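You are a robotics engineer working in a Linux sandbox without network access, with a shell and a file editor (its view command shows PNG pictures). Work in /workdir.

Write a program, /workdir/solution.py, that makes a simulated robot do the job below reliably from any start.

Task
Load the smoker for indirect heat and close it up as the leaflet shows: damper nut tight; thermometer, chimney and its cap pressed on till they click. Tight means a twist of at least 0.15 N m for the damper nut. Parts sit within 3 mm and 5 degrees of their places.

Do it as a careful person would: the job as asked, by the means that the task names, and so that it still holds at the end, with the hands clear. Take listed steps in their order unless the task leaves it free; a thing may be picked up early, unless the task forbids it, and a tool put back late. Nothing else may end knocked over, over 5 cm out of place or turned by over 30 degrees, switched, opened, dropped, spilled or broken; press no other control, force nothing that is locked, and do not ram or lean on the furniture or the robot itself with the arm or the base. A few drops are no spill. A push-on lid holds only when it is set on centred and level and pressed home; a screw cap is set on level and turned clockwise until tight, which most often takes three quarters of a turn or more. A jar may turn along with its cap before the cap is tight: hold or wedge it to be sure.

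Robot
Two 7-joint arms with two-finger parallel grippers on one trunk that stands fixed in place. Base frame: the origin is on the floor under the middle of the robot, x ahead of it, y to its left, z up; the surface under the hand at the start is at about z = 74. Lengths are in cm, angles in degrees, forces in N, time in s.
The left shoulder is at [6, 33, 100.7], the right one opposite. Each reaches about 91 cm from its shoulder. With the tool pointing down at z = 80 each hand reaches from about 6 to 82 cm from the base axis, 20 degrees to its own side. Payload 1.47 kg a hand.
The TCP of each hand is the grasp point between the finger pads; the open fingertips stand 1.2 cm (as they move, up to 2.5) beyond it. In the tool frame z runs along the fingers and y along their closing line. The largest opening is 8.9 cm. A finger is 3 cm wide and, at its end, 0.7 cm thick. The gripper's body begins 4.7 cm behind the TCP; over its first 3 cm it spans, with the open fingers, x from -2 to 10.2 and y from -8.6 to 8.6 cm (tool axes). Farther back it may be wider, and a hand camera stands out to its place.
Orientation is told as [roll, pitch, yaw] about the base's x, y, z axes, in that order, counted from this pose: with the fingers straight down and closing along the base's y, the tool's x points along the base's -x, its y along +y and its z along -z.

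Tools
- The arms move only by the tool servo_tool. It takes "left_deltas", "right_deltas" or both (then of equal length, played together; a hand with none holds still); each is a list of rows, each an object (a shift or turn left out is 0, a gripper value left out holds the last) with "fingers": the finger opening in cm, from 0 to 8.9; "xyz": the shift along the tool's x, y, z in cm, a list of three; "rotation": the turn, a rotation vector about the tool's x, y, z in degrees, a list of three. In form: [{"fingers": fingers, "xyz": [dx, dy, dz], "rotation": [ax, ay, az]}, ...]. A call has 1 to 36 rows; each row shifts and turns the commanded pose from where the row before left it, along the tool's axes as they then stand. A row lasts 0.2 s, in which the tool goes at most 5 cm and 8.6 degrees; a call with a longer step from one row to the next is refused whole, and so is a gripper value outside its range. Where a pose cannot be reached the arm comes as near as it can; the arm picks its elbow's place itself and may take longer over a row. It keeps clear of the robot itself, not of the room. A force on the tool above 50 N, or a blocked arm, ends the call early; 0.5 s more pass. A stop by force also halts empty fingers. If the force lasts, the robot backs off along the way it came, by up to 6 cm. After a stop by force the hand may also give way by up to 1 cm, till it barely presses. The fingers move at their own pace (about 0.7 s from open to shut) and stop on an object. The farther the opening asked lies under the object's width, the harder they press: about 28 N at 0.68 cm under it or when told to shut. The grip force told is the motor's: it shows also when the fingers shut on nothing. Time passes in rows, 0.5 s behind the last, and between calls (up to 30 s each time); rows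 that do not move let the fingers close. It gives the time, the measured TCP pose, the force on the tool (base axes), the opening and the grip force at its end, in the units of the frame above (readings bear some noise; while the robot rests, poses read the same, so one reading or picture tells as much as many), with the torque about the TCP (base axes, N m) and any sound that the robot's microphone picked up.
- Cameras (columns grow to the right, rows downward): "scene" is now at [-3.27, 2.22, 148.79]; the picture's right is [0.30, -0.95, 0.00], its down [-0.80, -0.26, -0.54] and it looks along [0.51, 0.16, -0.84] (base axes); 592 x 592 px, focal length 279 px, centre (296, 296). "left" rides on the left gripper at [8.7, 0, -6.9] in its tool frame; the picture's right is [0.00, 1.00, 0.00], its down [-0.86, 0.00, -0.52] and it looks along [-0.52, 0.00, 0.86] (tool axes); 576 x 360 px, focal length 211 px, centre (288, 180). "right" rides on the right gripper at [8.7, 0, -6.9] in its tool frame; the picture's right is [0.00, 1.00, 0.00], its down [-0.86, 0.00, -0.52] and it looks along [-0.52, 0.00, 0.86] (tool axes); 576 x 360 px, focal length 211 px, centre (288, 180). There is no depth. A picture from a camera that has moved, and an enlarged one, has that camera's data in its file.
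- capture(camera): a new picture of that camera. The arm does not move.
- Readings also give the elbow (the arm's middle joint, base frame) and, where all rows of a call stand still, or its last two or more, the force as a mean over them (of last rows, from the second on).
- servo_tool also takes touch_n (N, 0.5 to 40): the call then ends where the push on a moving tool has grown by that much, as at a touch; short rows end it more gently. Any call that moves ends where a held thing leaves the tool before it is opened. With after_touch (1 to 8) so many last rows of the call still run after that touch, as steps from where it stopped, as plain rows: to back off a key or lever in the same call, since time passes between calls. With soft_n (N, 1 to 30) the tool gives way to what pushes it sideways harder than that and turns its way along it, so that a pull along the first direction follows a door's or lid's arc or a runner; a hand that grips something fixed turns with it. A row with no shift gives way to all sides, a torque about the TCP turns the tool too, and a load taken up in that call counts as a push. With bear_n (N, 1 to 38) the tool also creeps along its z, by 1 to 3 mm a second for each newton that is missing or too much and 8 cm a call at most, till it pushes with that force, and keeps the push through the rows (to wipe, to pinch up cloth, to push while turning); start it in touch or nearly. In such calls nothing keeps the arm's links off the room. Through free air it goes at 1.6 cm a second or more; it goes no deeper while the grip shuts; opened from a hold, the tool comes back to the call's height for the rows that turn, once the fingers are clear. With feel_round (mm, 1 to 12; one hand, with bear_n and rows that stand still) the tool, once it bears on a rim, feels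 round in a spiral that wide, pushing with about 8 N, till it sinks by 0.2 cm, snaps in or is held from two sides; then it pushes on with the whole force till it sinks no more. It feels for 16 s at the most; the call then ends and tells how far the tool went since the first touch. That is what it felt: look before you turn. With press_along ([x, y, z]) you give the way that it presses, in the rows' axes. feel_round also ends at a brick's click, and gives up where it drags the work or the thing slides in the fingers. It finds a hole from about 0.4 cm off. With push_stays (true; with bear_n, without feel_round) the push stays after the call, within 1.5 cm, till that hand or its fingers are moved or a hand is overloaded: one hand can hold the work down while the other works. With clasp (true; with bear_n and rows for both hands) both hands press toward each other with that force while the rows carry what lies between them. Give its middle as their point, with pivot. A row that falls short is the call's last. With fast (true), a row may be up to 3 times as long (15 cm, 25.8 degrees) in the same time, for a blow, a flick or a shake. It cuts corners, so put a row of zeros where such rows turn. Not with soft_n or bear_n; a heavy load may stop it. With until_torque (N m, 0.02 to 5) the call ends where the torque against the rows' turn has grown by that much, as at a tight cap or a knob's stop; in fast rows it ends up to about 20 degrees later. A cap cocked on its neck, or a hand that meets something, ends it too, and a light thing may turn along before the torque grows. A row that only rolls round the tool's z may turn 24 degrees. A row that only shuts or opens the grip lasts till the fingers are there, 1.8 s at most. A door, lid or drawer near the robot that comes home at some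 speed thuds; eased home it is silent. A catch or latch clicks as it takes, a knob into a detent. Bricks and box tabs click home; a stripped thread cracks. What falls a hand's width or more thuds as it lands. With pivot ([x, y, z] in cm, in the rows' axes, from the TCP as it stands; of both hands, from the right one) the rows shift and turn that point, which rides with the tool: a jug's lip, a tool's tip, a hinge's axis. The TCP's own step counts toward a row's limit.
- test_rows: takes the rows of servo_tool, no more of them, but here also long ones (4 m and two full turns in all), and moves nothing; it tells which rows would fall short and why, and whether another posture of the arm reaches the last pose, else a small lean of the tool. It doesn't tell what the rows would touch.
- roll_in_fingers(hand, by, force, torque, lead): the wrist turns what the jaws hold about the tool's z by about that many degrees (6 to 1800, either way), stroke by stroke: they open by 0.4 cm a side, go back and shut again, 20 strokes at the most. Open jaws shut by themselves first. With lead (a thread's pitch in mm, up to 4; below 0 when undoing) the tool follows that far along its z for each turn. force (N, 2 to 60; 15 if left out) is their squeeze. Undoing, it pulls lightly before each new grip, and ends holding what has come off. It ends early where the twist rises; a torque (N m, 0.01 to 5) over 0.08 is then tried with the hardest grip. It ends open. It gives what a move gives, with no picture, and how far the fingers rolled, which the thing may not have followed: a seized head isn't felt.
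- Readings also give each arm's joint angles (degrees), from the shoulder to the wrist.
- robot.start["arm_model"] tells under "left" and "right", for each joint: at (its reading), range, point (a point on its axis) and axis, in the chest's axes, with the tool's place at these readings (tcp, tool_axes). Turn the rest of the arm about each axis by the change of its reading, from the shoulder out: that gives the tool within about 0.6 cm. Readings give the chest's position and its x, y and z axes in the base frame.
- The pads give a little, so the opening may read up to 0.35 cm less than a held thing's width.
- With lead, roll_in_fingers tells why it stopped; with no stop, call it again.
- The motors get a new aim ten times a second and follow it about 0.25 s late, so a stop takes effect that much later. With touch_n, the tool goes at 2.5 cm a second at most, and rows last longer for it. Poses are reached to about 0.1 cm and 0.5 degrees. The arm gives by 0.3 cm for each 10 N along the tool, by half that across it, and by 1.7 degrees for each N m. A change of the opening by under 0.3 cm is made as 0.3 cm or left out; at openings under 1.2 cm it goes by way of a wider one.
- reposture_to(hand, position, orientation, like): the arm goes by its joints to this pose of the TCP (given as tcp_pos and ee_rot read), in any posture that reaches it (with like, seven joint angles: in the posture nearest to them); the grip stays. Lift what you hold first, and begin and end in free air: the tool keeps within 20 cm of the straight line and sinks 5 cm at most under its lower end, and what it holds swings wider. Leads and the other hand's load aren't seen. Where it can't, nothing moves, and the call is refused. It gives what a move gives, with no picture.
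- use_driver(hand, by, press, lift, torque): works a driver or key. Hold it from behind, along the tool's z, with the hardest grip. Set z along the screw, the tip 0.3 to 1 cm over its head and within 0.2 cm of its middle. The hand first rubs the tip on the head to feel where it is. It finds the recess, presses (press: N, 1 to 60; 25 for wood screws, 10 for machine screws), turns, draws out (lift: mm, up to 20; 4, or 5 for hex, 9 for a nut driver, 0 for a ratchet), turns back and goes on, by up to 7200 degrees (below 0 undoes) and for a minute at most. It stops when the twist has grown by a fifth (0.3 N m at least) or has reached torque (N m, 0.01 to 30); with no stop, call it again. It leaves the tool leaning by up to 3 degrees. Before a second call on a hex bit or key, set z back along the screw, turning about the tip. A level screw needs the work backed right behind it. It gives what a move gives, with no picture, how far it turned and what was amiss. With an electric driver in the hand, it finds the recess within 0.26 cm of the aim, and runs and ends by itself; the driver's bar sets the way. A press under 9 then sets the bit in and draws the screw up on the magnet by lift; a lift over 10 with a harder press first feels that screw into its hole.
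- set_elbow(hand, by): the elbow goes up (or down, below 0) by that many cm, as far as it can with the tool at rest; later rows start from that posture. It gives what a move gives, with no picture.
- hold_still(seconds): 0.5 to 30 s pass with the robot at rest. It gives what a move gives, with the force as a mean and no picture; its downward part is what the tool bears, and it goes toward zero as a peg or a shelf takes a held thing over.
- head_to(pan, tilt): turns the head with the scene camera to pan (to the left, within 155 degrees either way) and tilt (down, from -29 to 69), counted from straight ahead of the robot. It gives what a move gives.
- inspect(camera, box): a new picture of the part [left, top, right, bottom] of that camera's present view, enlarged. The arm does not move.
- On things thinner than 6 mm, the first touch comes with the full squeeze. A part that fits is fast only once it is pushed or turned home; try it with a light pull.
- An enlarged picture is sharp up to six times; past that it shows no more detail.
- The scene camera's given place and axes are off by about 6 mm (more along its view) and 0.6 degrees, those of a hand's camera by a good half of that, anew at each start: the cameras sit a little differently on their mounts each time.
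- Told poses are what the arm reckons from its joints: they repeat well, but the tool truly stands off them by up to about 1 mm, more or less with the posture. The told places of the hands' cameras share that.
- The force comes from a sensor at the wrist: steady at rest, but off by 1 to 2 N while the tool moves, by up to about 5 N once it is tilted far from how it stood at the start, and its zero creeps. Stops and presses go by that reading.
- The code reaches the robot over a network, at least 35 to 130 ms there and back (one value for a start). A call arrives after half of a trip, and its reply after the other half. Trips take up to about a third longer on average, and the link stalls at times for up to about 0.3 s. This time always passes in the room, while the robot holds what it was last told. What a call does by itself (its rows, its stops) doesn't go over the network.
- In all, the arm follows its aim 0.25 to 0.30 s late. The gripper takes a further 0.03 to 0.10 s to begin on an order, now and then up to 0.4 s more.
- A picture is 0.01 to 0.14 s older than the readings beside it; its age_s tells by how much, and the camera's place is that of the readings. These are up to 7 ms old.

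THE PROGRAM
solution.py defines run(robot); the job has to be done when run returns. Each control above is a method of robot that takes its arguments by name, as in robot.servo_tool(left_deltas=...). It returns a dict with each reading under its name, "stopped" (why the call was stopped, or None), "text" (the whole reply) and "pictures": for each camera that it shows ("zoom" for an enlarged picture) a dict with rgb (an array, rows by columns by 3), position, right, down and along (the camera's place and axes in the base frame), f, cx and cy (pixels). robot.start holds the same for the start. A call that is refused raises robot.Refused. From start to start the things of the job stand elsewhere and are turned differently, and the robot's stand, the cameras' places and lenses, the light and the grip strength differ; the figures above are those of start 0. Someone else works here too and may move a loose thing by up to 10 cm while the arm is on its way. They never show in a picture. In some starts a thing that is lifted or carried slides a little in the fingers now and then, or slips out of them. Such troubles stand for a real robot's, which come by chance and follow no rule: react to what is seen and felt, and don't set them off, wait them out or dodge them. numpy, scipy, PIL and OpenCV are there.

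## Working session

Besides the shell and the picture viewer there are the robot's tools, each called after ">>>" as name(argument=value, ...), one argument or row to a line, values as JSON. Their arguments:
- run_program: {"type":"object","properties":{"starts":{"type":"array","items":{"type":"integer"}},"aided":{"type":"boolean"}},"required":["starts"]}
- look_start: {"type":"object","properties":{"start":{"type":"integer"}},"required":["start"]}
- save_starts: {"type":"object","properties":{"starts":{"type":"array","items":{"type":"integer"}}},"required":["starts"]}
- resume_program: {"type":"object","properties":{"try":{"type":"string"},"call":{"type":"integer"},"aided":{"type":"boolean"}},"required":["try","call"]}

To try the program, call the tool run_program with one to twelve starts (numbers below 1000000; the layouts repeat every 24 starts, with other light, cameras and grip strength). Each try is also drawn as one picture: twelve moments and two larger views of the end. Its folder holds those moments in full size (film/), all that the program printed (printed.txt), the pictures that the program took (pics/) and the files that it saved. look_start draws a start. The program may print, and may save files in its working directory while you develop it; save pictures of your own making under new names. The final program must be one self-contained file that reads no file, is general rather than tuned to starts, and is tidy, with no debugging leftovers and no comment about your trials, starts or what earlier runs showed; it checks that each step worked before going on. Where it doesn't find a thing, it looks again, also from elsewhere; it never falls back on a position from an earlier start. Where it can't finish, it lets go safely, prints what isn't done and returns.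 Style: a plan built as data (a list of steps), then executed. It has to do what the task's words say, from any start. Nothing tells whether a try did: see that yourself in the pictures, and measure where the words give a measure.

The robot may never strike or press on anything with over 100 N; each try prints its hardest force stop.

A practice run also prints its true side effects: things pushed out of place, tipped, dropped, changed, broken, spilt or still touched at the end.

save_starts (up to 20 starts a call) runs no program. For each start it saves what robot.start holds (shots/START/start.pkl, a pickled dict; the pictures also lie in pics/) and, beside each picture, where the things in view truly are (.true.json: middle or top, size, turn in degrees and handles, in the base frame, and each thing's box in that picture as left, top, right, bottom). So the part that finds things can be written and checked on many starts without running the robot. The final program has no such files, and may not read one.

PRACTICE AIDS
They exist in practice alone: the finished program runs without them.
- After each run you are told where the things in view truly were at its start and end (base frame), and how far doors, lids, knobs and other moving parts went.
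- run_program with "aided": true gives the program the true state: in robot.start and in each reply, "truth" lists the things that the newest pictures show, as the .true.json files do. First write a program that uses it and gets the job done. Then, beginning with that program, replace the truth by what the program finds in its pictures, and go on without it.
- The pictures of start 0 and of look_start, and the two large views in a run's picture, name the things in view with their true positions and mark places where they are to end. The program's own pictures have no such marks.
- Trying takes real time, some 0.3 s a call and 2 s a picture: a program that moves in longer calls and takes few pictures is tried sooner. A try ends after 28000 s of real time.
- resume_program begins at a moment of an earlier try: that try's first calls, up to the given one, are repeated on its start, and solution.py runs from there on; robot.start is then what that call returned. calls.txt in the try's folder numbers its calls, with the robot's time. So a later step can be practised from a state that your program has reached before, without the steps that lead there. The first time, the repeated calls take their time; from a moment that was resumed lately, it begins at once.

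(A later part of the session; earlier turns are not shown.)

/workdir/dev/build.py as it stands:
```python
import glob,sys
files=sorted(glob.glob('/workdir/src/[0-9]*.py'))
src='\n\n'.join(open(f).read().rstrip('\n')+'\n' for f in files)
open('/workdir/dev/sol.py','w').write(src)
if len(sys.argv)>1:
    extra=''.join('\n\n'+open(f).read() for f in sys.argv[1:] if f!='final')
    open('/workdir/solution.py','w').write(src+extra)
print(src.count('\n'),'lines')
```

```bash
cd /workdir; cat src/10_geo*; cat dev/ed.py; cat dev/dry.sh; cat dev/sm.sh; ls dev; ls runs
```

```text
# ---------------------------------------------------------------------------------------- geometry

def frame(x=0.0, y=0.0, z=0.0, yaw=0.0):
    c, s = np.cos(np.radians(yaw)), np.sin(np.radians(yaw))
    return np.array([[c, -s, 0, x], [s, c, 0, y], [0, 0, 1, z], [0, 0, 0, 1.0]])


def turn(x=0.0, y=0.0, z=0.0):
    """The pose turned by a rotation vector."""
    pose = np.eye(4)
    pose[:3, :3] = cv2.Rodrigues(np.radians([x, y, z]))[0]
    return pose


def twist(motion):
    """The pose of a shift and a rotation vector; the inverse of motion_of."""
    return frame(*motion[:3]) @ turn(*motion[3:])


def motion_of(pose):
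    return np.r_[pose[:3, 3], Rotation.from_matrix(pose[:3, :3]).as_rotvec(degrees=True)]


def inverse(pose):
    return np.linalg.inv(pose)


def apply(pose, points):
    return np.asarray(points) @ pose[:3, :3].T + pose[:3, 3]


def raised(pose, by):
    return frame(z=by) @ pose


def length(vectors):
    return np.linalg.norm(vectors, axis=-1)


def unit(vectors):
    return vectors / (length(vectors)[..., None] + 1e-12)


def angle_between(a, b):
    return np.degrees(np.arccos(np.clip(np.sum(unit(a) * unit(b), axis=-1), -1, 1)))


def yaw_of(pose):
    return np.degrees(np.arctan2(pose[..., 1, 0] - pose[..., 0, 1], pose[..., 0, 0] + pose[..., 1, 1]))


def tilt_of(pose):
    return np.degrees(np.arccos(np.clip(pose[..., 2, 2], -1, 1)))


def gap(a, b):
    """The distance and the angle between two poses."""
    motion = motion_of(inverse(a) @ b)
    return length(motion[:3]), length(motion[3:])


def between(a, b, share):
    motion = motion_of(inverse(a) @ b)
    return a @ twist(share * motion)


def spread_out(poses, points):
    """The points as they stand at each of the poses, as arrays of x, y and z."""
    return np.moveaxis(poses[:, :3, :3].astype(np.float32) @ points.T.astype(np.float32)
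                       + poses[:, :3, 3:].astype(np.float32), 1, 0)


def block(x0, x1, y0, y1, z0, z1):
    return np.array(list(product((x0, x1), (y0, y1), (z0, z1))), float)


def circle(radius, z, x=0.0, y=0.0, sides=32):
    a = np.arange(sides) * 2 * np.pi / sides
    return np.c_[x + radius * np.cos(a), y + radius * np.sin(a), np.full(sides, z)]


def cylinder(radius, z0, z1, x=0.0, y=0.0, sides=32):
    return np.vstack([circle(radius, z, x, y, sides) for z in (z0, z1)])


def oblong(half_x, half_y, z, radius=0.0):
    """A level rectangle with rounded corners, as a closed line."""
    arc = np.linspace(0, 90, 7) if radius else np.array([45.0])
    a = np.radians(np.concatenate([arc + 90 * k for k in range(4)]))
    sx, sy = np.repeat([1, -1, -1, 1], len(arc)), np.repeat([1, 1, -1, -1], len(arc))
    return np.c_[sx * (half_x - radius) + radius * np.cos(a),
                 sy * (half_y - radius) + radius * np.sin(a), np.full(len(a), z)]


def rod(start, end, radius):
    axis = unit(np.subtract(end, start, dtype=float))
    across = unit(np.cross(axis, (0, 0, 1) if abs(axis[2]) < 0.9 else (1, 0, 0)))
    ring = circle(radius, 0, sides=12) @ np.array([across, np.cross(axis, across), axis])
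    return np.vstack([ring + start, ring + end])


def walls(section):
    """Four mitred walls round a rectangle, from the (half x, half y, z) corners of their section."""
    return [np.array([[x * (s if end else t), y * (t if end else s), z] for x, y, z in section for t in BOTH])
            for s in BOTH for end in (True, False)]


def lump(half_x, half_y, half_z, round_up, round_about):
    """A superellipsoid that stands on z = 0."""
    def power(t, e):
        return np.sign(t) * np.abs(t) ** e
    u, v = np.meshgrid(np.radians(np.arange(0, 360, 15)), np.radians(np.arange(-80, 81, 20)))
    girth = power(np.cos(v), round_up)
    return np.stack([half_x * girth * power(np.cos(u), round_about), half_y * girth * power(np.sin(u), round_about),
                     half_z * (1 + power(np.sin(v), round_up))], axis=-1).reshape(-1, 3)


def skin(solid, spacing):
    """Points all over the surface of a convex solid."""
    points = []
    for a, b, c in solid[ConvexHull(solid).simplices]:
        n = int(max(length(b - a), length(c - a), length(c - b)) / spacing * 1.5) + 1
        i, j = np.triu_indices(n + 1)
        points.append(a + np.outer(i / n, b - a) + np.outer((j - i) / n, c - a))
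    points = np.vstack([solid] + points)
    return points[np.unique(np.round(points / spacing), axis=0, return_index=True)[1]]


class Shape:
    """Convex solids, with closed lines (marks) on their level faces where holes and dials show."""

    CREASE = np.cos(np.radians(38))

    def __init__(self, solids, marks=(), spacing=0.3):
        self.solids = solids
        self.corners = np.vstack(solids)
        self.middle = (self.corners.min(0) + self.corners.max(0)) / 2
        self.radius = length(self.corners - self.middle).max()
        self.balls = np.array([[*s.mean(0), length(s - s.mean(0)).max()] for s in solids])
        self.planes, edges = [], []
        for solid in solids:
            hull = ConvexHull(solid)
            faces = hull.equations
            self.planes.append(faces[np.unique(faces.round(4), axis=0, return_index=True)[1]])
            for i, corner in product(range(len(faces)), range(3)):
                j = hull.neighbors[i, corner]
                if j > i and faces[i, :3] @ faces[j, :3] < 0.99995:
                    edges.append((*solid[np.delete(hull.simplices[i], corner)], faces[i, :3], faces[j, :3]))
        for mark in marks:
            facing = (0, 0, 1.0 if mark[0, 2] > 0 else -1.0)
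            edges += [(a, b, facing, facing) for a, b in zip(mark, np.roll(mark, 1, axis=0))]
        a, b, face_a, face_b = np.array(edges).transpose(1, 0, 2)
        counts = np.maximum(np.round(length(b - a) / spacing), 1).astype(int)
        edge = np.repeat(np.arange(len(a)), counts)
        share = np.concatenate([(np.arange(n) + 0.5) / n for n in counts])[:, None]
        self.points = a[edge] * (1 - share) + b[edge] * share
        self.along, self.span = unit(b - a)[edge], (length(b - a) / counts)[edge]
        self.face_a, self.face_b = face_a[edge], face_b[edge]
        bend = np.sum(self.face_a * self.face_b, axis=1)
        self.sharp = (bend < self.CREASE) | (bend == 1)

    def hides(self, points, eye):
        """Which of the points this shape hides from the eye."""
        hidden = np.zeros(len(points), bool)
        rays, to_balls = eye - points, self.balls[None, :, :3] - points[:, None]
        share = np.clip(np.einsum("psk,pk->ps", to_balls, rays) / np.sum(rays ** 2, axis=1)[:, None], 0, 1)
        near = length(to_balls - share[..., None] * rays[:, None]) < self.balls[:, 3]
        for planes, close in zip(self.planes, near.T):
            index = np.flatnonzero(close & ~hidden)
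            if len(index):
                a = points[index] @ planes[:, :3].T + planes[:, 3] + 0.02
                b = planes[:, :3] @ eye + planes[:, 3] + 0.02
                crossing = a / (a - b + 1e-12)
                enter = np.where(a > 0, np.where(b >= 0, 9, crossing), 0).max(1)
                leave = np.where((a <= 0) & (b > 0), crossing, 1).min(1)
                hidden[index] = enter < leave
        return hidden

    def outline(self, eye):
        """The edge points that show from the eye, their directions and the length each stands for."""
        rays = eye - self.points
        front_a, front_b = np.sum(rays * self.face_a, axis=1) > 0, np.sum(rays * self.face_b, axis=1) > 0
        index = np.flatnonzero((front_a != front_b) | (self.sharp & front_a & front_b))
        index = index[~self.hides(self.points[index], eye)]
        grazing = unit(np.cross(self.face_a[index] + self.face_b[index], rays[index]))
        along = np.where(self.sharp[index, None], self.along[index], grazing)
        seen_length = np.abs(np.sum(self.along[index] * np.cross(unit(np.cross(rays[index], along)),
                                                                  unit(rays[index])), axis=1))
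        return self.points[index], along, self.span[index] * seen_length

    @cached_property
    def hull(self):
        return self.corners[ConvexHull(self.corners).vertices]

    @cached_property
    def hull_planes(self):
        return ConvexHull(self.hull).equations

    @cached_property
    def surface(self):
        return np.vstack([skin(solid, max(0.4, self.radius / 12)) for solid in self.solids])
def sub(p,a,b,n=1):
    p='/workdir/src/'+p if '/' not in p else p
    s=open(p).read(); assert a in s,(p,a); open(p,'w').write(s.replace(a,b) if n==0 else s.replace(a,b,n))
def between(p,a,b,new):
    p='/workdir/src/'+p if '/' not in p else p
    s=open(p).read(); i=s.index(a); j=s.index(b,i) if b else len(s); open(p,'w').write(s[:i]+new+s[j:])
# dry.sh [seed]
cd /workdir; python dev/build.py >/dev/null; cd dev; export OMP_NUM_THREADS=1; S=${1:+:$1}
(python dry.py 0$S 1$S 2$S 3$S 4$S 5$S > /tmp/a.txt 2>&1 & python dry.py 6$S 7$S 8$S 9$S 10$S 11$S > /tmp/b.txt 2>&1; wait); cat /tmp/a.txt /tmp/b.txt
# sm.sh RUN : summary of the steps of all starts of a run
for d in /workdir/runs/$1*; do echo "#### $(basename $d)"; python - $d/log.txt <<'PY'
import sys,re
out=[];cur=''
for l in open(sys.argv[1]):
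    l=l.rstrip()
    if l.startswith('== step'):
        m=re.match(r'== step (\d+) (\w+) (?:the )?(.*?)(?: in its place| within reach| home)? call (\d+)',l); out.append(f"|{m[1]} {'' if m[2]=='put' else m[2]+' '}{m[3].split()[-1][:5]} c{m[4]}")
    elif 'TRUE offset' in l:
        m=re.search(r'\[(.*)\] yaw (\S+) tilt (\S+)',l); v=[round(10*float(x)) for x in m[1].split()]; out.append(f"T{v[0]},{v[1]},{v[2]}/{m[2]}"+(f"/t{m[3]}" if float(m[3])>1.5 else ''))
    elif 'degrees off' in l: m=re.search(r'([\d.]+) mm and ([\d.]+)',l); out.append(f"e{m[1]}/{float(m[2]):.0f}")
    elif 'SLID' in l: out.append('SLID')
    elif 'TRUTH moved' in l: out.append('\n   '+re.sub(r'\s+',' ',l)+'\n')
    elif not l.startswith(' ') or l.startswith('  File'): out.append('\n   !'+l[:170]+'\n')
print(re.sub(r'\n\s*\n','\n',' '.join(out)))
PY
done
b1.py
b2.py
base0.py
benches.pkl
best.py
build.py
drops.py
dry.py
dry.sh
e1.py
e2.py
e3.py
e_.py
ed.py
ev1.py
ev2.py
fake.py
fit.py
fk.py
geo.py
hook.py
j7.py
known
leaf.py
leaf2.py
leaf3.py
leaf4.py
leaf5.py
lg.sh
m_box.py
m_lid.py
m_rest.py
mont.py
off.py
p1.py
p2.py
p2.sh
p3.py
p4.py
p5.py
p6.py
par_box.pkl
slides.py
sm.sh
smalltruth.py
snap
sol.py
t1.py
t2.py
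t3.py
t4.py
t5.py
t6.py
t7.py
t8.py
tune.py
vv.py
x0.py
002_start1
003_start0
004_start0
005_start0
006_start0
007_start0
007_start1
007_start10
007_start11
007_start2
007_start3
007_start4
007_start5
007_start6
007_start7
007_start8
007_start9
008_start0
009_start0
010_start0
011_start0
012_start0
013_start24
014_start24
015_start0
015_start1
015_start10
015_start11
015_start2
015_start3
015_start4
015_start5
015_start6
015_start7
015_start8
015_start9
016_start24
017_start24
017_start26
017_start29
017_start33
018_start24
018_start26
018_start29
018_start33
019_start33
020_start25
020_start27
020_start28
020_start32
021_start25
021_start27
021_start28
021_start32
022_start31
022_start34
```

```bash
cd /workdir; cat dev/slides.py | head -40; python dev/slides.py 017 018 019 020 2>&1 | tail -60; grep -n "left the fingers" runs/01[3-9]*/log.txt runs/02*/log.txt | head -30
```

```text
import re,sys,glob,numpy as np
for run in sys.argv[1:]:
  for d in sorted(glob.glob(f'/workdir/runs/{run}*')):
    print('##',d[-11:]); seq=[]; name=None
    def flush():
        global seq
        if len(seq)>1:
            a=np.array([s[0] for s in seq]); 
            if np.ptp(a[:4],axis=0).max()>.17 or np.ptp([s[1] for s in seq[:4]])>3: print('  ',name,[(s[2],s[0].round(2).tolist(),s[1],s[3]) for s in seq[:4]])
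        seq=[]
    for l in open(d+'/log.txt'):
        if 'choose' in l: flush()
        m=re.match(r'  load v(\d+) (.*?) at.*true\[(.*)\] tilt (\d+) \(est (\d+)',l)
        if m: name=m[2]; seq.append((np.array(m[3].split(),float),int(m[4])-int(m[5]),int(m[1]),'S' if 'SLID' in l else ''))
        if 'left the tool' in l: print('   LEFT',re.sub(r' [FTJ]\[.*?\]','',l)[:130].strip())
    flush()
## 017_start24
   hickory stick [(76, [3.58, 0.12, 2.79], -15, ''), (77, [3.57, 0.18, 2.84], 10, 'S'), (78, [3.6, 0.13, 2.79], 15, '')]
   cooking grate [(215, [-0.07, 0.05, 2.75], 0, 'S'), (216, [-0.01, -0.04, 2.73], 0, 'S'), (217, [-0.04, -0.08, 3.04], 0, 'S'), (218, [-0.05, -0.1, 3.07], 0, 'S')]
   brisket [(333, [-0.05, -0.06, 0.74], 0, ''), (334, [-0.03, -0.01, 0.7], -1, 'S'), (335, [-0.13, -0.02, 0.8], 7, 'S')]
## 017_start26
   heat baffle [(90, [-0.29, -0.01, 3.61], -2, 'S'), (91, [-0.32, -0.01, 3.62], 2, ''), (92, [-0.33, -0.02, 3.65], 2, ''), (93, [-0.29, -0.0, 3.64], 2, '')]
## 017_start29
   LEFT c114 182s l 3  p[29.67,19.42,81.69] r[-0.1,0.3,81.3] w3.68 g0.1 e129 row 3 (left hand): the held thing left the tool; the comma
   LEFT c177 262s l 18  p[44.18,28.13,91.67] r[-12.3,0.4,-138.1] w3.77 g0.1 e130 row 11 (left hand): the held thing left the tool; the
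   LEFT c322 458s r 13  p[35.38,20.35,91.35] r[0.0,-0.1,-179.0] w3.68 g0.1 e123 row 7 (right hand): the held thing left the tool; the c
   drip pan [(102, [0.11, 5.01, 2.79], 1, ''), (103, [0.09, 5.08, 2.77], -2, 'S'), (104, [0.08, 5.03, 2.79], 2, '')]
   brisket [(244, [-0.14, 0.08, 0.74], 0, ''), (245, [-0.23, 0.03, 0.77], 0, ''), (246, [-0.16, 0.02, 0.74], 7, 'S'), (247, [-0.12, 0.04, 0.73], 4, 'S')]
## 017_start33
   briquette [(53, [-0.09, 0.01, 2.52], 1, ''), (54, [-0.01, 0.06, 2.48], -6, 'S'), (55, [-0.04, -0.02, 2.52], 5, 'S')]
   hickory stick [(105, [3.53, 0.02, 1.77], 0, ''), (106, [3.55, 0.01, 1.73], -3, 'S'), (107, [3.57, -0.03, 1.76], 5, ''), (108, [3.56, -0.0, 1.78], 4, '')]
   hickory stick [(126, [-3.81, 0.08, 2.81], -14, ''), (127, [-3.73, 0.19, 2.84], 11, 'S'), (128, [-3.78, 0.04, 2.57], 8, ''), (129, [-3.81, 0.13, 2.6], 8, '')]
## 018_start24
   LEFT c88 150s l 3  p[68.17,41.44,81.74] r[0.0,0.1,85.2] w3.84 g0.1 e120 row 3 (left hand): the held thing left the tool; the command
   LEFT c219 330s l 3  p[29.2,33.73,79.0] r[0.3,0.1,-165.1] w3.76 g0.0 e129 row 3 (left hand): the held thing left the tool; the comman
   LEFT c247 367s l 18  p[45.58,23.72,91.61] r[-0.4,0.0,-174.6] w3.84 g0.1 e130 row 12 (left hand): the held thing left the tool; the c
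## 018_start26
   briquette [(38, [-0.14, -0.05, 2.21], 0, ''), (39, [-0.14, -0.07, 2.2], 0, ''), (40, [-0.09, -0.01, 2.21], -9, 'S')]
   hickory stick [(85, [3.55, 0.18, 2.8], -17, 'S'), (86, [3.53, 0.21, 2.84], 15, ''), (87, [3.5, 0.1, 2.79], 15, '')]
## 018_start29
   LEFT c117 187s l 15  p[50.62,22.77,90.27] r[-0.3,0.2,-90.3] w3.68 g0.0 e130 row 15 (left hand): the held thing left the tool; the co
   LEFT c370 474s l 5  p[50.55,23.38,89.28] r[0.5,-0.3,90.2] w3.68 g0.1 e130 row 5 (left hand): the held thing left the tool; the comma
## 018_start33
   LEFT c118 188s l 3  p[35.45,29.1,79.0] r[0.2,0.0,-94.7] w3.72 g0.0 e130 row 3 (left hand): the held thing left the tool; the command
   hickory stick [(89, [3.54, -0.18, 2.83], -13, ''), (90, [3.6, -0.13, 2.78], 13, ''), (91, [3.63, -0.18, 2.8], 13, '')]
## 019_start33
## 020_start25
   briquette [(29, [0.01, 0.04, 1.99], 1, ''), (30, [0.15, 0.03, 1.98], 0, ''), (31, [0.1, -0.0, 2.03], -4, 'S')]
   briquette [(38, [0.01, -0.03, 1.99], 0, ''), (39, [-0.05, 0.05, 1.97], 0, ''), (40, [-0.07, 0.01, 1.96], -8, 'S')]
## 020_start27
   briquette [(52, [-0.13, -0.06, 1.97], 2, ''), (53, [-0.13, 0.05, 2.03], -2, ''), (54, [-0.16, 0.01, 1.99], -2, '')]
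   hickory stick [(85, [3.56, 0.06, 3.11], -5, ''), (86, [3.58, 0.14, 3.16], 4, ''), (87, [3.6, 0.14, 3.11], 4, '')]
## 020_start28
   briquette [(29, [0.0, -0.03, 1.99], 0, ''), (30, [-0.05, 0.04, 2.35], -1, 'S'), (31, [0.03, -0.01, 2.32], 1, '')]
   briquette [(63, [-0.06, -0.05, 1.88], -5, 'S'), (64, [-0.04, 0.04, 1.88], 5, ''), (65, [-0.0, -0.03, 1.93], 5, '')]
## 020_start32
   briquette [(29, [0.02, 0.01, 1.99], 1, ''), (30, [-0.01, 0.05, 1.98], 1, ''), (31, [0.03, -0.03, 1.95], -4, 'S')]
runs/016_start24/log.txt:687:cooking grate: the cooking grate left the fingers
runs/017_start29/log.txt:105:briquette: the briquette left the fingers
runs/017_start29/log.txt:170:briquette: the briquette left the fingers
runs/017_start29/log.txt:327:briquette: the briquette left the fingers
runs/018_start24/log.txt:102:briquette: the briquette left the fingers
runs/018_start24/log.txt:237:briquette: the briquette left the fingers
runs/018_start24/log.txt:262:briquette: the briquette left the fingers
runs/018_start29/log.txt:138:briquette: the briquette left the fingers
runs/018_start33/log.txt:138:briquette: the briquette left the fingers
```

```bash
cd /workdir; sh dev/sm.sh 018 | grep -v "Not done" | cut -c1-900 | head -80; python dev/drops.py 020 stick; python dev/drops.py 018 stick
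```

```text
#### 018_start24
#### 018_start26
#### 018_start29
#### 018_start33
27 8  drop 0.62 0/0/0 tipz 1.7 roll 0 pitch 0 tilt 0 esterr [ 0.    0.03 -0.03] move [-0.09 -0.01 -0.5 ] [-0.08 -0.2  -0.  ] yaw 1 tilt 0
27 9  drop 0.00 14/10/0 tipz 1.1 roll 0 pitch 10 tilt 4 esterr [-0.15 -0.14 -0.01] move [ 0.04 -0.08 -0.06] [-0.02  0.1  -0.  ] yaw -1 tilt 0
32 8  drop 0.52 0/0/0 tipz 1.7 roll 0 pitch 0 tilt 0 esterr [ 0.09  0.03 -0.01] move [-0.08 -0.02 -0.51] [-0.08 -0.1  -0.  ] yaw -1 tilt 0
32 9  drop 0.00 10/10/0 tipz 1.1 roll 0 pitch 13 tilt 0 esterr [-0.03 -0.07  0.07] move [ 0.14 -0.01 -0.22] [ 0.08 -0.1  -0.  ] yaw 0 tilt 0
26 7  drop 0.98 0/1 tipz 1.3 roll 0 pitch 1 tilt 0 esterr [0.01 0.06 0.05] move [-0.33  0.04 -1.12] [ 0.23 -0.33 -0.  ] yaw 0 tilt 0
26 8  drop 0.00 24/1 tipz 1.29 roll 1 pitch -0 tilt 16 esterr [ 0.14 -0.16  0.38] move [-0.04  0.21 -0.31] [ 0.59 -0.03 -0.  ] yaw -2 tilt 0
26 8  drop 0.00 11/11 tipz 0.9 roll 1 pitch 11 tilt 1 esterr [ 0.06  0.07 -0.08] move [ 0.08  0.11 -0.11] [ 0.28  0.05 -0.  ] yaw 1 tilt 0
33 7  drop 0.00 0/0 tipz 0.5 roll 0 pitch 0 tilt 0 esterr [0.07 0.04 0.03] move [0.03 0.01 0.05] [ 0.02 -0.1  -0.  ] yaw 0 tilt 0
33 8  drop 0.90 24/0 tipz 1.29 roll 0 pitch 0 tilt 13 esterr [ 0.07  0.18 -0.04] move [-0.16 -0.14 -0.81] [-0.02  0.2  -0.  ] yaw 1 tilt 0Traceback (most recent call last):
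  File "<stdin>", line 6, in <module>
TypeError: 'NoneType' object is not subscriptable
Traceback (most recent call last):
  File "<stdin>", line 6, in <module>
TypeError: 'NoneType' object is not subscriptable
Traceback (most recent call last):
  File "<stdin>", line 6, in <module>
TypeError: 'NoneType' object is not subscriptable
Traceback (most recent call last):
  File "<stdin>", line 6, in <module>
TypeError: 'NoneType' object is not subscriptable
```

```bash
cd /workdir; grep -h "TRUE offset" runs/01[6-9]*/log.txt runs/02*/log.txt | awk '{$1=$1};1' | sort -s -k3,4 | grep -v briq | sed 's/TRUE offset //' | tr -s ' ' | column -c 200; grep -n "grease cup" runs/01[6-9]*/log.txt runs/02*/log.txt | grep -v "refit\|load\|freely\|search\|Not done" | cut -c1-220
```

```text
runs/016_start24/log.txt:632:== step 11 grease cup call 619 t 831.2 real 678
runs/016_start24/log.txt:637:  choose 0.1s grease cup [64.68 14.18 76.25] yaw -1 tilt 0 sup 0.75 None
runs/016_start24/log.txt:638:  choose 0.1s grease cup [64.68 14.18 76.25] yaw -1 tilt 0 sup 0.75 None
runs/016_start24/log.txt:639:grease cup: no way to grip the grease cup
runs/016_start24/log.txt:643:  choose 0.1s grease cup [64.94 14.61 75.64] yaw 56 tilt 4 sup 0.75 None
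runs/016_start24/log.txt:644:  choose 0.1s grease cup [64.94 14.61 75.64] yaw 56 tilt 4 sup 0.75 None
runs/016_start24/log.txt:645:grease cup: no way to grip the grease cup
runs/016_start24/log.txt:651:  choose 0.1s grease cup [64.71 14.2  76.19] yaw 59 tilt 1 sup 0.76 None
runs/016_start24/log.txt:652:  choose 0.1s grease cup [64.71 14.2  76.19] yaw 59 tilt 1 sup 0.76 None
runs/016_start24/log.txt:653:grease cup: no way to grip the grease cup
runs/016_start24/log.txt:659:  choose 0.1s grease cup [64.7  14.18 76.25] yaw 65 tilt 0 sup 0.70 None
runs/016_start24/log.txt:660:  choose 0.1s grease cup [64.7  14.18 76.25] yaw 65 tilt 0 sup 0.70 None
runs/016_start24/log.txt:661:grease cup: no way to grip the grease cup
runs/016_start24/log.txt:667:  choose 0.1s grease cup [64.71 14.17 76.19] yaw 64 tilt 1 sup 0.73 None
runs/016_start24/log.txt:668:  choose 0.1s grease cup [64.71 14.17 76.19] yaw 64 tilt 1 sup 0.73 None
runs/016_start24/log.txt:669:grease cup: no way to grip the grease cup
runs/016_start24/log.txt:704:  fit v110,112,111 grease cup sup 0.59 at[64.71 14.16 76.19] yaw 67.2 tilt 0.9 d[ 0.   -0.01 -0.  ] r[-0. -0.  3.]
runs/017_start24/log.txt:535:  fit v108,106,107 grease cup sup 0.66 at[64.6  14.26 76.25] yaw -1.9 tilt 0.0 d[ 0.14  0.22 -0.  ] r[-0.   0.  -1.3]
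runs/017_start24/log.txt:560:  fit v124,118,116,110 grease cup sup 0.57 at[64.67 14.22 76.25] yaw -2.1 tilt 0.0 d[ 0.07 -0.05  0.  ] r[-0.  -0.  -0.3]
runs/017_start24/log.txt:588:  fit v140,126,139,125 grease cup sup 0.71 at[64.54 14.14 76.25] yaw -3.7 tilt 0.0 d[-0.13 -0.08 -0.  ] r[-0.   0.  -1.5]
runs/017_start24/log.txt:617:  fit v156,150,148,142 grease cup sup 0.57 at[64.7  14.22 76.25] yaw -5.8 tilt 0.0 d[ 0.16  0.08 -0.  ] r[ 0.   0.  -2.1]
runs/017_start24/log.txt:645:  fit v172,158,171,157 grease cup sup 0.64 at[64.55 14.12 76.25] yaw -6.5 tilt 0.0 d[-0.15 -0.1  -0.  ] r[-0.  -0.  -0.8]
runs/017_start24/log.txt:674:  fit v188,182,180,174 grease cup sup 0.57 at[64.67 14.22 76.25] yaw -5.8 tilt 0.0 d[ 0.12  0.1  -0.  ] r[ 0.  -0.   0.8]
runs/017_start24/log.txt:702:  fit v204,190,203,189 grease cup sup 0.68 at[64.59 14.16 76.25] yaw -4.7 tilt 0.0 d[-0.08 -0.06 -0.  ] r[ 0.  -0.   1.1]
runs/017_start24/log.txt:710:== step 11 grease cup call 743 t 1008.6 real 800
runs/017_start24/log.txt:711:  choose 0.2s grease cup [64.59 14.16 76.25] yaw -5 tilt 0 sup 0.68 left cost 1.58 open 5.7 drop 0.00 tilts 0/0 tip[0.  0.  3.5] to [50.48 -3.34 78.36]
runs/017_start24/log.txt:713:  fit v205 grease cup sup 0.67 at[64.72 14.2  76.25] yaw -6.1 tilt 0.0 d[ 0.12  0.04 -0.  ] r[ 0.  -0.  -1.4]
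runs/017_start24/log.txt:718:  fit v206 grease cup sup 0.64 at[64.7  14.2  76.25] yaw -6.9 tilt 0.0 d[-0.01  0.   -0.  ] r[-0.  -0.  -2.2]
runs/017_start24/log.txt:722:  fit v207 grease cup sup 0.72 at[64.48 14.17 76.09] yaw -4.9 tilt 0.8 d[-0.21  0.   -0.16] r[0.1 1.  0. ]
runs/017_start24/log.txt:745:  fit v211 grease cup sup 0.75 at[50.55 -3.4  80.61] yaw -90.2 tilt 0.0 d[ 0.03 -0.11 -0.  ] r[-0.  -0.  -0.1]
runs/017_start24/log.txt:746:grease cup: 1.1 mm and 0.0 degrees off its place
runs/017_start24/log.txt:886:  TRUTH moved grease cup [64.7 14.2 76.2] -> [50.5 -3.2 80.4] tilt 0 call 916
runs/017_start26/log.txt:440:== step 11 grease cup call 428 t 543.3 real 425
runs/017_start26/log.txt:441:  choose 0.2s grease cup [72.33 38.82 76.25] yaw 1 tilt 0 sup 0.55 left cost 0.97 open 5.7 drop 0.00 tilts 0/0 tip[0.  0.  2.9] to [56.47  2.54 78.36]
runs/017_start26/log.txt:443:  fit v95 grease cup sup 0.70 at[72.38 38.74 76.25] yaw -0.7 tilt 0.0 d[ 0.05 -0.07 -0.  ] r[-0.  -0.  -1.9] | truth d[ 0.08 -0.06  0.05] yaw 120.0 tilt 0
runs/017_start26/log.txt:445:  fit v96 grease cup sup 0.71 at[72.37 38.75 76.25] yaw -0.2 tilt 0.0 d[-0.    0.01 -0.  ] r[ 0.  -0.  -1.3] | truth d[ 0.07 -0.05  0.05] yaw 120.0 tilt 0
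runs/017_start26/log.txt:452:  fit v97 grease cup sup 0.76 at[72.39 38.88 76.17] yaw 0.9 tilt 0.6 d[-0.01  0.15 -0.05] r[ 0.9  0.1 -0. ] | truth d[ 0.09  0.08 -0.13] yaw 121.0 tilt 0
runs/017_start26/log.txt:467:  fit v101 grease cup sup 0.78 at[56.39  2.44 80.61] yaw -2.4 tilt 0.0 d[-0.01 -0.17 -0.  ] r[-0.  -0.   0.1] | truth d[-0.01 -0.26  0.21] yaw 117.0 tilt 0
runs/017_start26/log.txt:468:grease cup: 1.7 mm and 0.0 degrees off its place
runs/017_start29/log.txt:182:  fit v50,49,48 grease cup sup 0.52 at[68.56 38.83 76.25] yaw 3.6 tilt 0.0 d[-0.09  0.25  0.  ] r[-0.  -0.   3.3]
runs/017_start29/log.txt:523:== step 11 grease cup call 513 t 730.4 real 551
runs/017_start29/log.txt:525:  choose 0.3s grease cup [68.56 38.83 76.25] yaw 4 tilt 0 sup 0.52 left cost 0.51 open 5.7 drop 0.00 tilts 0/0 tip[0.  0.  2.9] to [50.48 -3.25 78.36]
runs/017_start29/log.txt:527:  fit v116 grease cup sup 0.70 at[68.58 38.59 76.25] yaw 2.4 tilt 0.0 d[ 0.02 -0.24 -0.  ] r[-0.  -0.  -1.3]
runs/017_start29/log.txt:532:  fit v117 grease cup sup 0.72 at[68.59 38.64 76.25] yaw 0.7 tilt 0.0 d[ 0.01  0.04 -0.  ] r[-0.  0. -3.]
runs/017_start29/log.txt:538:  fit v118 grease cup sup 0.78 at[68.62 38.83 76.1 ] yaw 3.6 tilt 0.1 d[-0.01  0.16 -0.12] r[ 0.6  0.2 -0. ]
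runs/017_start29/log.txt:558:  fit v122 grease cup sup 0.68 at[50.57 -3.53 80.61] yaw -0.1 tilt 0.0 d[ 0.03 -0.29 -0.  ] r[-0. -0. -0.]
runs/017_start29/log.txt:559:grease cup: 2.9 mm and 0.0 degrees off its place
runs/017_start29/log.txt:564:  TRUTH moved grease cup [68.6 38.7 76.2] -> [50.5 -3.3 80.4] tilt 0 call 557
runs/017_start33/log.txt:400:  fit v101,99,100,98 grease cup sup 0.51 at[84.15 38.02 76.25] yaw -2.0 tilt 0.0 d[ 0.06 -0.18 -0.  ] r[-0.  -0.  -1.3]
runs/017_start33/log.txt:515:  fit v123,122,121 grease cup sup 0.52 at[84.37 38.29 76.25] yaw -0.2 tilt 0.0 d[0.22 0.28 0.  ] r[-0.   0.   1.8]
runs/017_start33/log.txt:631:  fit v143,142,141 grease cup sup 0.57 at[84.38 38.27 76.25] yaw 0.6 tilt 0.0 d[ 0.02 -0.03  0.  ] r[0.  0.  0.9]
runs/017_start33/log.txt:869:  fit v191,189,190,188 grease cup sup 0.49 at[84.15 38.01 76.25] yaw 0.0 tilt 0.0 d[-0.23 -0.26 -0.  ] r[ 0.   0.  -0.6]
runs/017_start33/log.txt:901:  fit v205,207,204,206 grease cup sup 0.52 at[84.2  38.   76.25] yaw -0.4 tilt 0.0 d[ 0.05 -0.01 -0.  ] r[ 0.  -0.  -0.4]
runs/017_start33/log.txt:932:  fit v223,221,222,220 grease cup sup 0.51 at[84.18 38.04 76.25] yaw -0.9 tilt 0.0 d[-0.01  0.04 -0.  ] r[-0.  -0.  -0.5]
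runs/017_start33/log.txt:963:  fit v237,239,236,238 grease cup sup 0.51 at[84.22 38.   76.25] yaw -0.6 tilt 0.0 d[ 0.04 -0.03  0.  ] r[-0.   0.   0.3]
runs/017_start33/log.txt:992:  fit v255,253,254,252 grease cup sup 0.49 at[84.21 38.01 76.25] yaw -0.9 tilt 0.0 d[-0.01  0.   -0.  ] r[-0.  -0.  -0.3]
runs/017_start33/log.txt:1020:  fit v269,271,268,270 grease cup sup 0.51 at[84.2  38.03 76.25] yaw -1.5 tilt 0.0 d[-0.    0.02 -0.  ] r[ 0.   0.  -0.6]
runs/017_start33/log.txt:1029:== step 11 grease cup call 1009 t 1318.5 real 1072
runs/017_start33/log.txt:1030:  choose 0.2s grease cup [84.2  38.03 76.25] yaw -2 tilt 0 sup 0.51 left cost 9.48 open 5.7 drop 0.00 tilts 30/30 tip[0.  0.  3.9] to [55.51 -3.33 78.36]
runs/017_start33/log.txt:1032:  fit v272 grease cup sup 0.66 at[83.87 38.11 76.25] yaw -0.9 tilt 0.0 d[-0.33  0.08 -0.  ] r[-0.  -0.   0.6]
runs/017_start33/log.txt:1037:  fit v273 grease cup sup 0.63 at[83.96 38.07 76.25] yaw -0.8 tilt 0.0 d[ 0.09 -0.04 -0.  ] r[-0.  -0.   0.7]
runs/017_start33/log.txt:1045:  fit v274 grease cup sup 0.70 at[84.08 38.06 76.13] yaw -1.6 tilt 0.8 d[ 0.09 -0.06 -0.07] r[0.8 0.5 0. ]
runs/017_start33/log.txt:1076:  fit v279 grease cup sup 0.62 at[55.37 -3.67 80.61] yaw 102.4 tilt 0.0 d[-0.26 -0.3  -0.  ] r[-0.  -0.   0.1]
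runs/017_start33/log.txt:1077:grease cup: 4.0 mm and 0.0 degrees off its place
runs/018_start24/log.txt:33:  fit v16,2,10,15,1 grease cup sup 0.58 at[64.63 14.23 76.25] yaw -0.1 tilt 0.0 d[ 0.16  0.15 -0.  ] r[-0.  -0.  -0.2]
runs/018_start26/log.txt:32:  fit v16,14,15,13,3 grease cup sup 0.56 at[72.4  38.74 76.25] yaw -0.6 tilt 0.0 d[ 0.07 -0.06 -0.  ] r[ 0.  -0.   0.3]
runs/018_start26/log.txt:484:== step 11 grease cup call 482 t 604.0 real 661
runs/018_start26/log.txt:489:  choose 0.2s grease cup [72.36 38.81 76.25] yaw -4 tilt 0 sup 0.70 left cost 0.97 open 5.7 drop 0.00 tilts 0/0 tip[0.  0.  2.9] to [56.39  2.55 78.25]
runs/018_start26/log.txt:519:grease cup: 1.8 mm and 0.1 degrees off its place
runs/018_start29/log.txt:33:  fit v14,16,4,13,15 grease cup sup 0.54 at[68.58 38.73 76.25] yaw -0.9 tilt 0.0 d[-0.05  0.16  0.  ] r[-0.  -0.   1.1]
runs/018_start33/log.txt:31:  fit v14,16,13,15,9 grease cup sup 0.53 at[84.13 38.08 76.25] yaw 0.2 tilt 0.0 d[ 0.02 -0.11 -0.  ] r[-0.   0.   0.2]
runs/018_start33/log.txt:482:== step 11 grease cup call 468 t 666.2 real 703
runs/018_start33/log.txt:487:  choose 0.2s grease cup [84.21 38.09 75.94] yaw 5 tilt 1 sup 0.70 left cost 8.16 open 5.7 drop 0.00 tilts 31/30 tip[0.  0.  3.9] to [55.56 -3.31 78.25]
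runs/018_start33/log.txt:519:grease cup: 1.4 mm and 0.0 degrees off its place
runs/020_start25/log.txt:34:  fit v10,16,9,15,11 grease cup sup 0.57 at[80.64 14.47 76.25] yaw 3.0 tilt 0.0 d[-0.13 -0.01 -0.  ] r[0.  0.  1.8]
runs/020_start27/log.txt:34:  fit v14,13,15,16,3 grease cup sup 0.54 at[77.83 39.58 76.25] yaw -5.2 tilt 0.0 d[ 0.11 -0.09 -0.  ] r[ 0.  -0.  -2.6]
runs/020_start27/log.txt:366:== step 12 put the grease cup in its place call 391 t 590.8 real 987
runs/020_start27/log.txt:373:  choose 0.3s grease cup [77.84 39.56 76.25] yaw -2 tilt 0 sup 0.71 left cost 2.20 open 5.7 drop 0.00 tilts 7/8/0 tip[0.13 0.03 2.91] to [ 50.46 -13.27  78.25]
runs/020_start27/log.txt:386:put the grease cup in its place: the grease cup is not where it was
runs/020_start27/log.txt:387:== step 12 put the grease cup in its place call 422 t 655.1 real 1079
runs/020_start27/log.txt:396:  choose 0.2s grease cup [80.23 32.33 76.25] yaw 5 tilt 0 sup 0.69 left cost 4.61 open 5.7 drop 0.00 tilts 15/15/0 tip[ 0.18 -0.18  2.93] to [ 50.44 -13.27  78.25]
runs/020_start27/log.txt:449:put the grease cup in its place: the grease cup does not go down
runs/020_start27/log.txt:450:== step 12 put the grease cup in its place call 500 t 862.6 real 1476
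runs/020_start27/log.txt:459:  choose 0.3s grease cup [81.25 31.56 76.25] yaw 2 tilt 0 sup 0.70 left cost 5.94 open 5.7 drop 0.00 tilts 15/15/0 tip[ 0.18 -0.18  2.93] to [ 50.44 -13.26  78.25]
runs/020_start27/log.txt:489:grease cup: 1.9 mm and 0.0 degrees off its place
runs/020_start28/log.txt:34:  fit v14,13,3,15,16 grease cup sup 0.59 at[70.76 47.9  76.25] yaw -2.0 tilt 0.0 d[0.11 0.03 0.  ] r[ 0.  -0.  -1.5]
runs/020_start32/log.txt:33:  fit v16,14,4,15,13 grease cup sup 0.50 at[66.63 39.15 76.25] yaw 0.4 tilt 0.0 d[ 0.14  0.   -0.  ] r[-0.   0.   0.4]
runs/020_start32/log.txt:410:== step 12 put the grease cup in its place call 444 t 677.6 real 1112
runs/020_start32/log.txt:415:  choose 0.3s grease cup [66.58 39.19 76.25] yaw -3 tilt 0 sup 0.70 left cost 0.01 open 5.7 drop 0.00 tilts 0/0/0 tip[0.  0.  2.9] to [50.51  1.72 78.25]
runs/020_start32/log.txt:439:grease cup: 0.9 mm and 0.0 degrees off its place
runs/021_start25/log.txt:35:  fit v10,16,9,15,11 grease cup sup 0.57 at[80.65 14.44 76.25] yaw 2.1 tilt 0.0 d[-0.13 -0.04 -0.  ] r[ 0.  -0.   0.2]
runs/021_start27/log.txt:35:  fit v14,13,15,16,3 grease cup sup 0.57 at[77.85 39.58 76.25] yaw -7.0 tilt 0.0 d[ 0.14 -0.1  -0.  ] r[-0.  -0.  -2.5]
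runs/021_start28/log.txt:36:  fit v14,13,3,15,16 grease cup sup 0.59 at[70.76 47.9  76.25] yaw -1.5 tilt 0.0 d[ 0.12  0.   -0.  ] r[-0.  -0.  -1.1]
runs/021_start32/log.txt:34:  fit v16,14,4,15,13 grease cup sup 0.51 at[66.63 39.15 76.25] yaw 3.1 tilt 0.0 d[ 0.15  0.02 -0.  ] r[0.  0.  2.5]
runs/022_start31/log.txt:35:  fit v16,14,2,15,13 grease cup sup 0.58 at[67.56 30.44 76.25] yaw 1.8 tilt 0.0 d[-0.01  0.02 -0.  ] r[-0.  -0.   2.5]
runs/022_start34/log.txt:33:  fit v14,16,13,15,3 grease cup sup 0.54 at[79.03 37.76 76.25] yaw 1.2 tilt 0.0 d[-0.07 -0.09 -0.  ] r[ 0.  -0.  -0.2]bash: column: command not found
```

```bash
cd /workdir; sed -n 396,449p runs/020_start27/log.txt | sed -E 's/ [TJ]\[[^]]*\]//g' | cut -c1-210 | head -56
```

```text
  choose 0.2s grease cup [80.23 32.33 76.25] yaw 5 tilt 0 sup 0.69 left cost 4.61 open 5.7 drop 0.00 tilts 15/15/0 tip[ 0.18 -0.18  2.93] to [ 50.44 -13.27  78.25]
   c442 701s l 36  p[70.55,31.68,88.12] r[12.7,0.5,-120.0] F[0.3,-0.2,0.8] w5.68 g0.1 e120  
   c443 705s l 18  p[79.96,32.59,86.21] r[0.0,-14.7,-39.5] F[0.3,0.0,0.4] w5.68 g0.1 e110  
  refit v129 grease cup s0.67 n4 at[80.24 32.33 76.25] yaw 4.6 tilt 0.0 d[ 0.01 -0.   -0.  ]
   c445 708s l 12 {'touch_n': 4} p[79.98,32.56,81.78] r[0.0,-14.7,-39.5] F[0.3,-0.2,0.6] w5.68 g0.0 e109  
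  refit v130 grease cup s0.65 n5 at[80.25 32.33 76.25] yaw 3.6 tilt 0.0 d[ 0.01  0.   -0.  ]
   c447 711s l 7 {'touch_n': 4} p[80.02,32.52,79.28] r[0.0,-15.4,-39.5] F[0.1,-0.1,0.6] w5.68 g0.0 e108  
   c448 712s l 2  p[80.03,32.57,79.46] r[0.2,-15.4,-39.6] F[0.5,0.7,3.0] w3.88 g13.7 e108  
   c450 714s l 3  p[80.03,32.58,80.31] r[0.1,-15.5,-39.6] F[0.1,-0.2,0.1] w3.88 g13.3 e108  
   c451 715s l 3  p[80.04,32.58,83.26] r[0.1,-15.5,-39.5] F[0.3,-0.1,0.0] w3.88 g13.2 e109  
  load v132 grease cup at[0.56 0.   3.18] s0.75 
   c454 723s l 36  p[60.39,32.53,87.17] r[0.0,-15.4,-39.5] F[0.0,0.2,0.0] w3.88 g12.9 e124  
   c455 731s l 36  p[44.54,30.14,90.14] r[3.4,-13.4,-51.2] F[0.3,0.0,0.4] w3.88 g13.2 e126  
   c456 739s l 36  p[44.42,16.7,92.52] r[7.5,2.7,-117.6] F[0.4,-0.1,0.1] w3.88 g13.4 e126  
   c457 747s l 36  p[44.5,3.18,92.18] r[-6.3,3.6,175.3] F[0.0,0.1,0.3] w3.88 g13.5 e127  
   c458 755s l 36  p[44.54,-10.31,92.14] r[-4.9,-12.2,109.2] F[0.8,-0.1,0.1] w3.88 g13.5 e121  
   c459 761s l 28  p[50.38,-14.12,87.63] r[0.2,-14.8,89.9] F[0.0,-0.2,0.3] w3.88 g13.3 e112  
  load v133 grease cup at[ 0.52 -0.01  3.18] s0.54 SLID d[-0.04 -0.01  0.  ] r[-0.  -0.3  0.1]
   c461 762s l 2  p[50.43,-13.61,87.59] r[0.2,-14.8,89.9] F[0.2,-0.2,0.3] w3.88 g12.7 e113  
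   c462 766s l 27 {'touch_n': 3} p[50.48,-13.7,85.58] r[0.1,-14.7,89.9] F[0.7,-1.4,0.1] w3.88 g13.2 e112 row 16 (left hand): TOUCH 
   c463 772s l 5 {'bear_n': 6,'feel_round': 4} p[50.47,-14.5,84.74] r[0.0,-16.3,90.4] F[0.4,-1.0,1.2] w3.88 g12.9 e110 row 5 (left hand): it sank and bears again,or is held from two sides; the commanded pose is
   c464 773s l 9 {'touch_n': 3} p[50.47,-14.5,84.74] r[-0.1,-16.3,90.4] F[0.3,-0.3,1.0] w3.88 g13.6 e110 row 3 (left hand): TOUCH 
   c465 774s l 5  p[50.51,-14.47,86.72] r[0.0,-16.3,90.4] F[0.0,-0.3,0.1] w3.88 g13.4 e110  
  load v134 grease cup at[ 0.62 -0.04  2.77] s0.31 SLID d[ 0.11 -0.03 -0.41] r[-0.1 -2.1 -0. ]
   c467 776s l 2  p[50.29,-13.36,86.75] r[-0.3,-12.4,89.9] F[0.3,-2.3,0.2] w3.88 g13.5 e114  
   c468 777s l 2  p[50.47,-13.28,86.77] r[-0.2,-12.5,90.0] F[-0.2,-2.4,0.6] w3.88 g13.5 e114  
   c469 778s l 2  p[50.41,-13.22,86.69] r[-0.3,-12.5,89.9] F[0.5,-2.7,0.6] w3.88 g13.4 e114  
   c470 780s l 21 {'touch_n': 3} p[50.45,-13.25,85.85] r[-0.2,-12.6,90.0] F[0.4,-1.2,0.6] w3.88 g12.9 e114 row 7 (left hand): TOUCH 
   c471 797s l 5 {'bear_n': 6,'feel_round': 4} p[50.35,-13.91,85.34] r[-0.6,-12.2,92.3] F[4.3,-2.9,3.2] w3.88 g13.1 e114  ['the left tool went since the first touch: [-0.06,-0.67,-0.52]']
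   c472 799s l 13 {'touch_n': 3} p[50.35,-13.89,85.38] r[-0.5,-12.2,92.2] F[2.5,-2.4,0.9] w3.88 g13.1 e114 row 4 (left hand): TOUCH 
   c473 800s l 3  p[50.11,-13.72,86.34] r[-0.1,-12.5,92.1] F[-0.1,-0.3,0.1] w3.88 g12.7 e114  
  load v135 grease cup at[ 0.62 -0.04  2.77] s0.54 
   c475 801s l 2  p[50.36,-13.34,86.34] r[-0.2,-12.5,90.1] F[0.1,-0.1,0.2] w3.88 g13.4 e114  
   c476 802s l 2  p[50.36,-13.23,86.37] r[-0.2,-12.5,90.1] F[0.3,-0.2,0.5] w3.88 g12.8 e115  
   c477 804s l 19 {'touch_n': 3} p[50.4,-13.24,85.74] r[-0.2,-12.5,90.1] F[0.8,-0.4,0.9] w3.88 g13.4 e114 row 6 (left hand): TOUCH 
   c478 821s l 5 {'bear_n': 6,'feel_round': 4} p[50.41,-13.91,85.38] r[-0.7,-12.9,90.4] F[2.1,-2.1,4.8] w3.88 g13.4 e114  ['the left tool went since the first touch: [-0.02,-0.6,-0.33]']
   c479 822s l 13 {'touch_n': 3} p[50.38,-13.88,85.41] r[-0.9,-12.8,90.4] F[2.1,-2.0,1.3] w3.88 g12.9 e114 row 3 (left hand): TOUCH 
   c480 824s l 3  p[50.17,-13.8,86.32] r[-0.4,-13.2,90.3] F[0.2,-0.2,0.1] w3.88 g13.0 e114  
  load v136 grease cup at[ 0.62 -0.04  2.77] s0.65 
   c482 826s l 5  p[50.26,-13.8,91.33] r[-0.4,-13.3,90.3] F[0.1,0.0,0.1] w3.88 g12.9 e114  
   c484 835s l 36  p[75.33,32.29,83.86] r[-0.3,-12.8,-39.6] F[0.1,0.0,0.3] w3.88 g12.7 e113  
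   c485 837s l 4  p[80.2,32.38,83.76] r[-0.3,-12.8,-39.5] F[0.2,-0.2,0.5] w3.88 g13.2 e108  
  load v137 grease cup at[ 0.62 -0.04  2.77] s0.48 
   c487 844s l 33 {'touch_n': 3} p[80.27,32.22,79.54] r[-0.7,-12.4,-39.5] F[0.0,0.1,0.9] w3.88 g12.9 e106 row 30 (left hand): TOUCH 
   c488 845s l 2  p[80.27,32.22,79.54] r[-0.7,-12.4,-39.5] F[0.1,-0.3,0.6] w4.4 g0.1 e106  
   c489 847s l 4  p[80.29,32.31,81.53] r[-0.7,-12.4,-39.5] F[0.0,0.1,0.4] w4.4 g0.1 e107  
   c490 848s l 3  p[80.25,32.23,84.57] r[-0.6,-12.5,-39.5] F[0.1,-0.2,0.7] w4.4 g0.0 e108  
  refit v138 grease cup GONE s0.24 n0 at[80.23 32.33 76.25] yaw 5.4 tilt 0.0 d[0. 0. 0.]
   c493 852s l 12  p[72.96,38.34,93.2] r[0.3,-10.9,-40.1] F[0.0,-0.3,0.5] w8.84 g0.0 e117  
   c496 858s l 25  p[76.68,33.65,95.34] r[0.0,31.0,160.1] F[0.2,0.1,0.3] w8.84 g0.0 e122  
   c499 863s l 20  p[68.96,22.87,99.23] r[-0.1,-10.6,40.0] F[0.0,-0.1,0.4] w8.84 g0.0 e123  
  search 1 least 0.55 0.4s: 
  search 1 least 0.43 0.4s: grease cup [81.23 31.59 76.25] yaw 0 tilt 0 sup 0.55
put the grease cup in its place: the grease cup does not go down
```

```bash
cd /workdir; grep -n "step.*chimney cap" runs/01[6-9]*/log.txt runs/02*/log.txt | head; f=runs/018_start26/log.txt; n=$(grep -n "step.*chimney cap" $f | tail -1 | cut -d: -f1); sed -n "$n,\$p" $f | sed -E 's/ [TJ]\[[^]]*\]//g' | cut -c1-200 | grep -v "^   c.* 36 " | head -40
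```

```text
runs/019_start33/log.txt:205:== step 19 chimney cap call 890 t 1459.9 real 499
runs/020_start27/log.txt:548:== step 19 bring the chimney cap within reach call 613 t 1080.2 real 1793
runs/020_start32/log.txt:527:== step 19 bring the chimney cap within reach call 581 t 897.4 real 1444
runs/021_start25/log.txt:64:== step 19 bring the chimney cap within reach call 50 t 95.4 real 147
runs/021_start27/log.txt:48:== step 19 bring the chimney cap within reach call 32 t 40.6 real 105
runs/022_start31/log.txt:73:== step 19 bring the chimney cap within reach call 67 t 123.9 real 148
runs/022_start34/log.txt:46:== step 19 bring the chimney cap within reach call 32 t 40.9 real 70sed: -e expression #1, char 1: unknown command: ','
```

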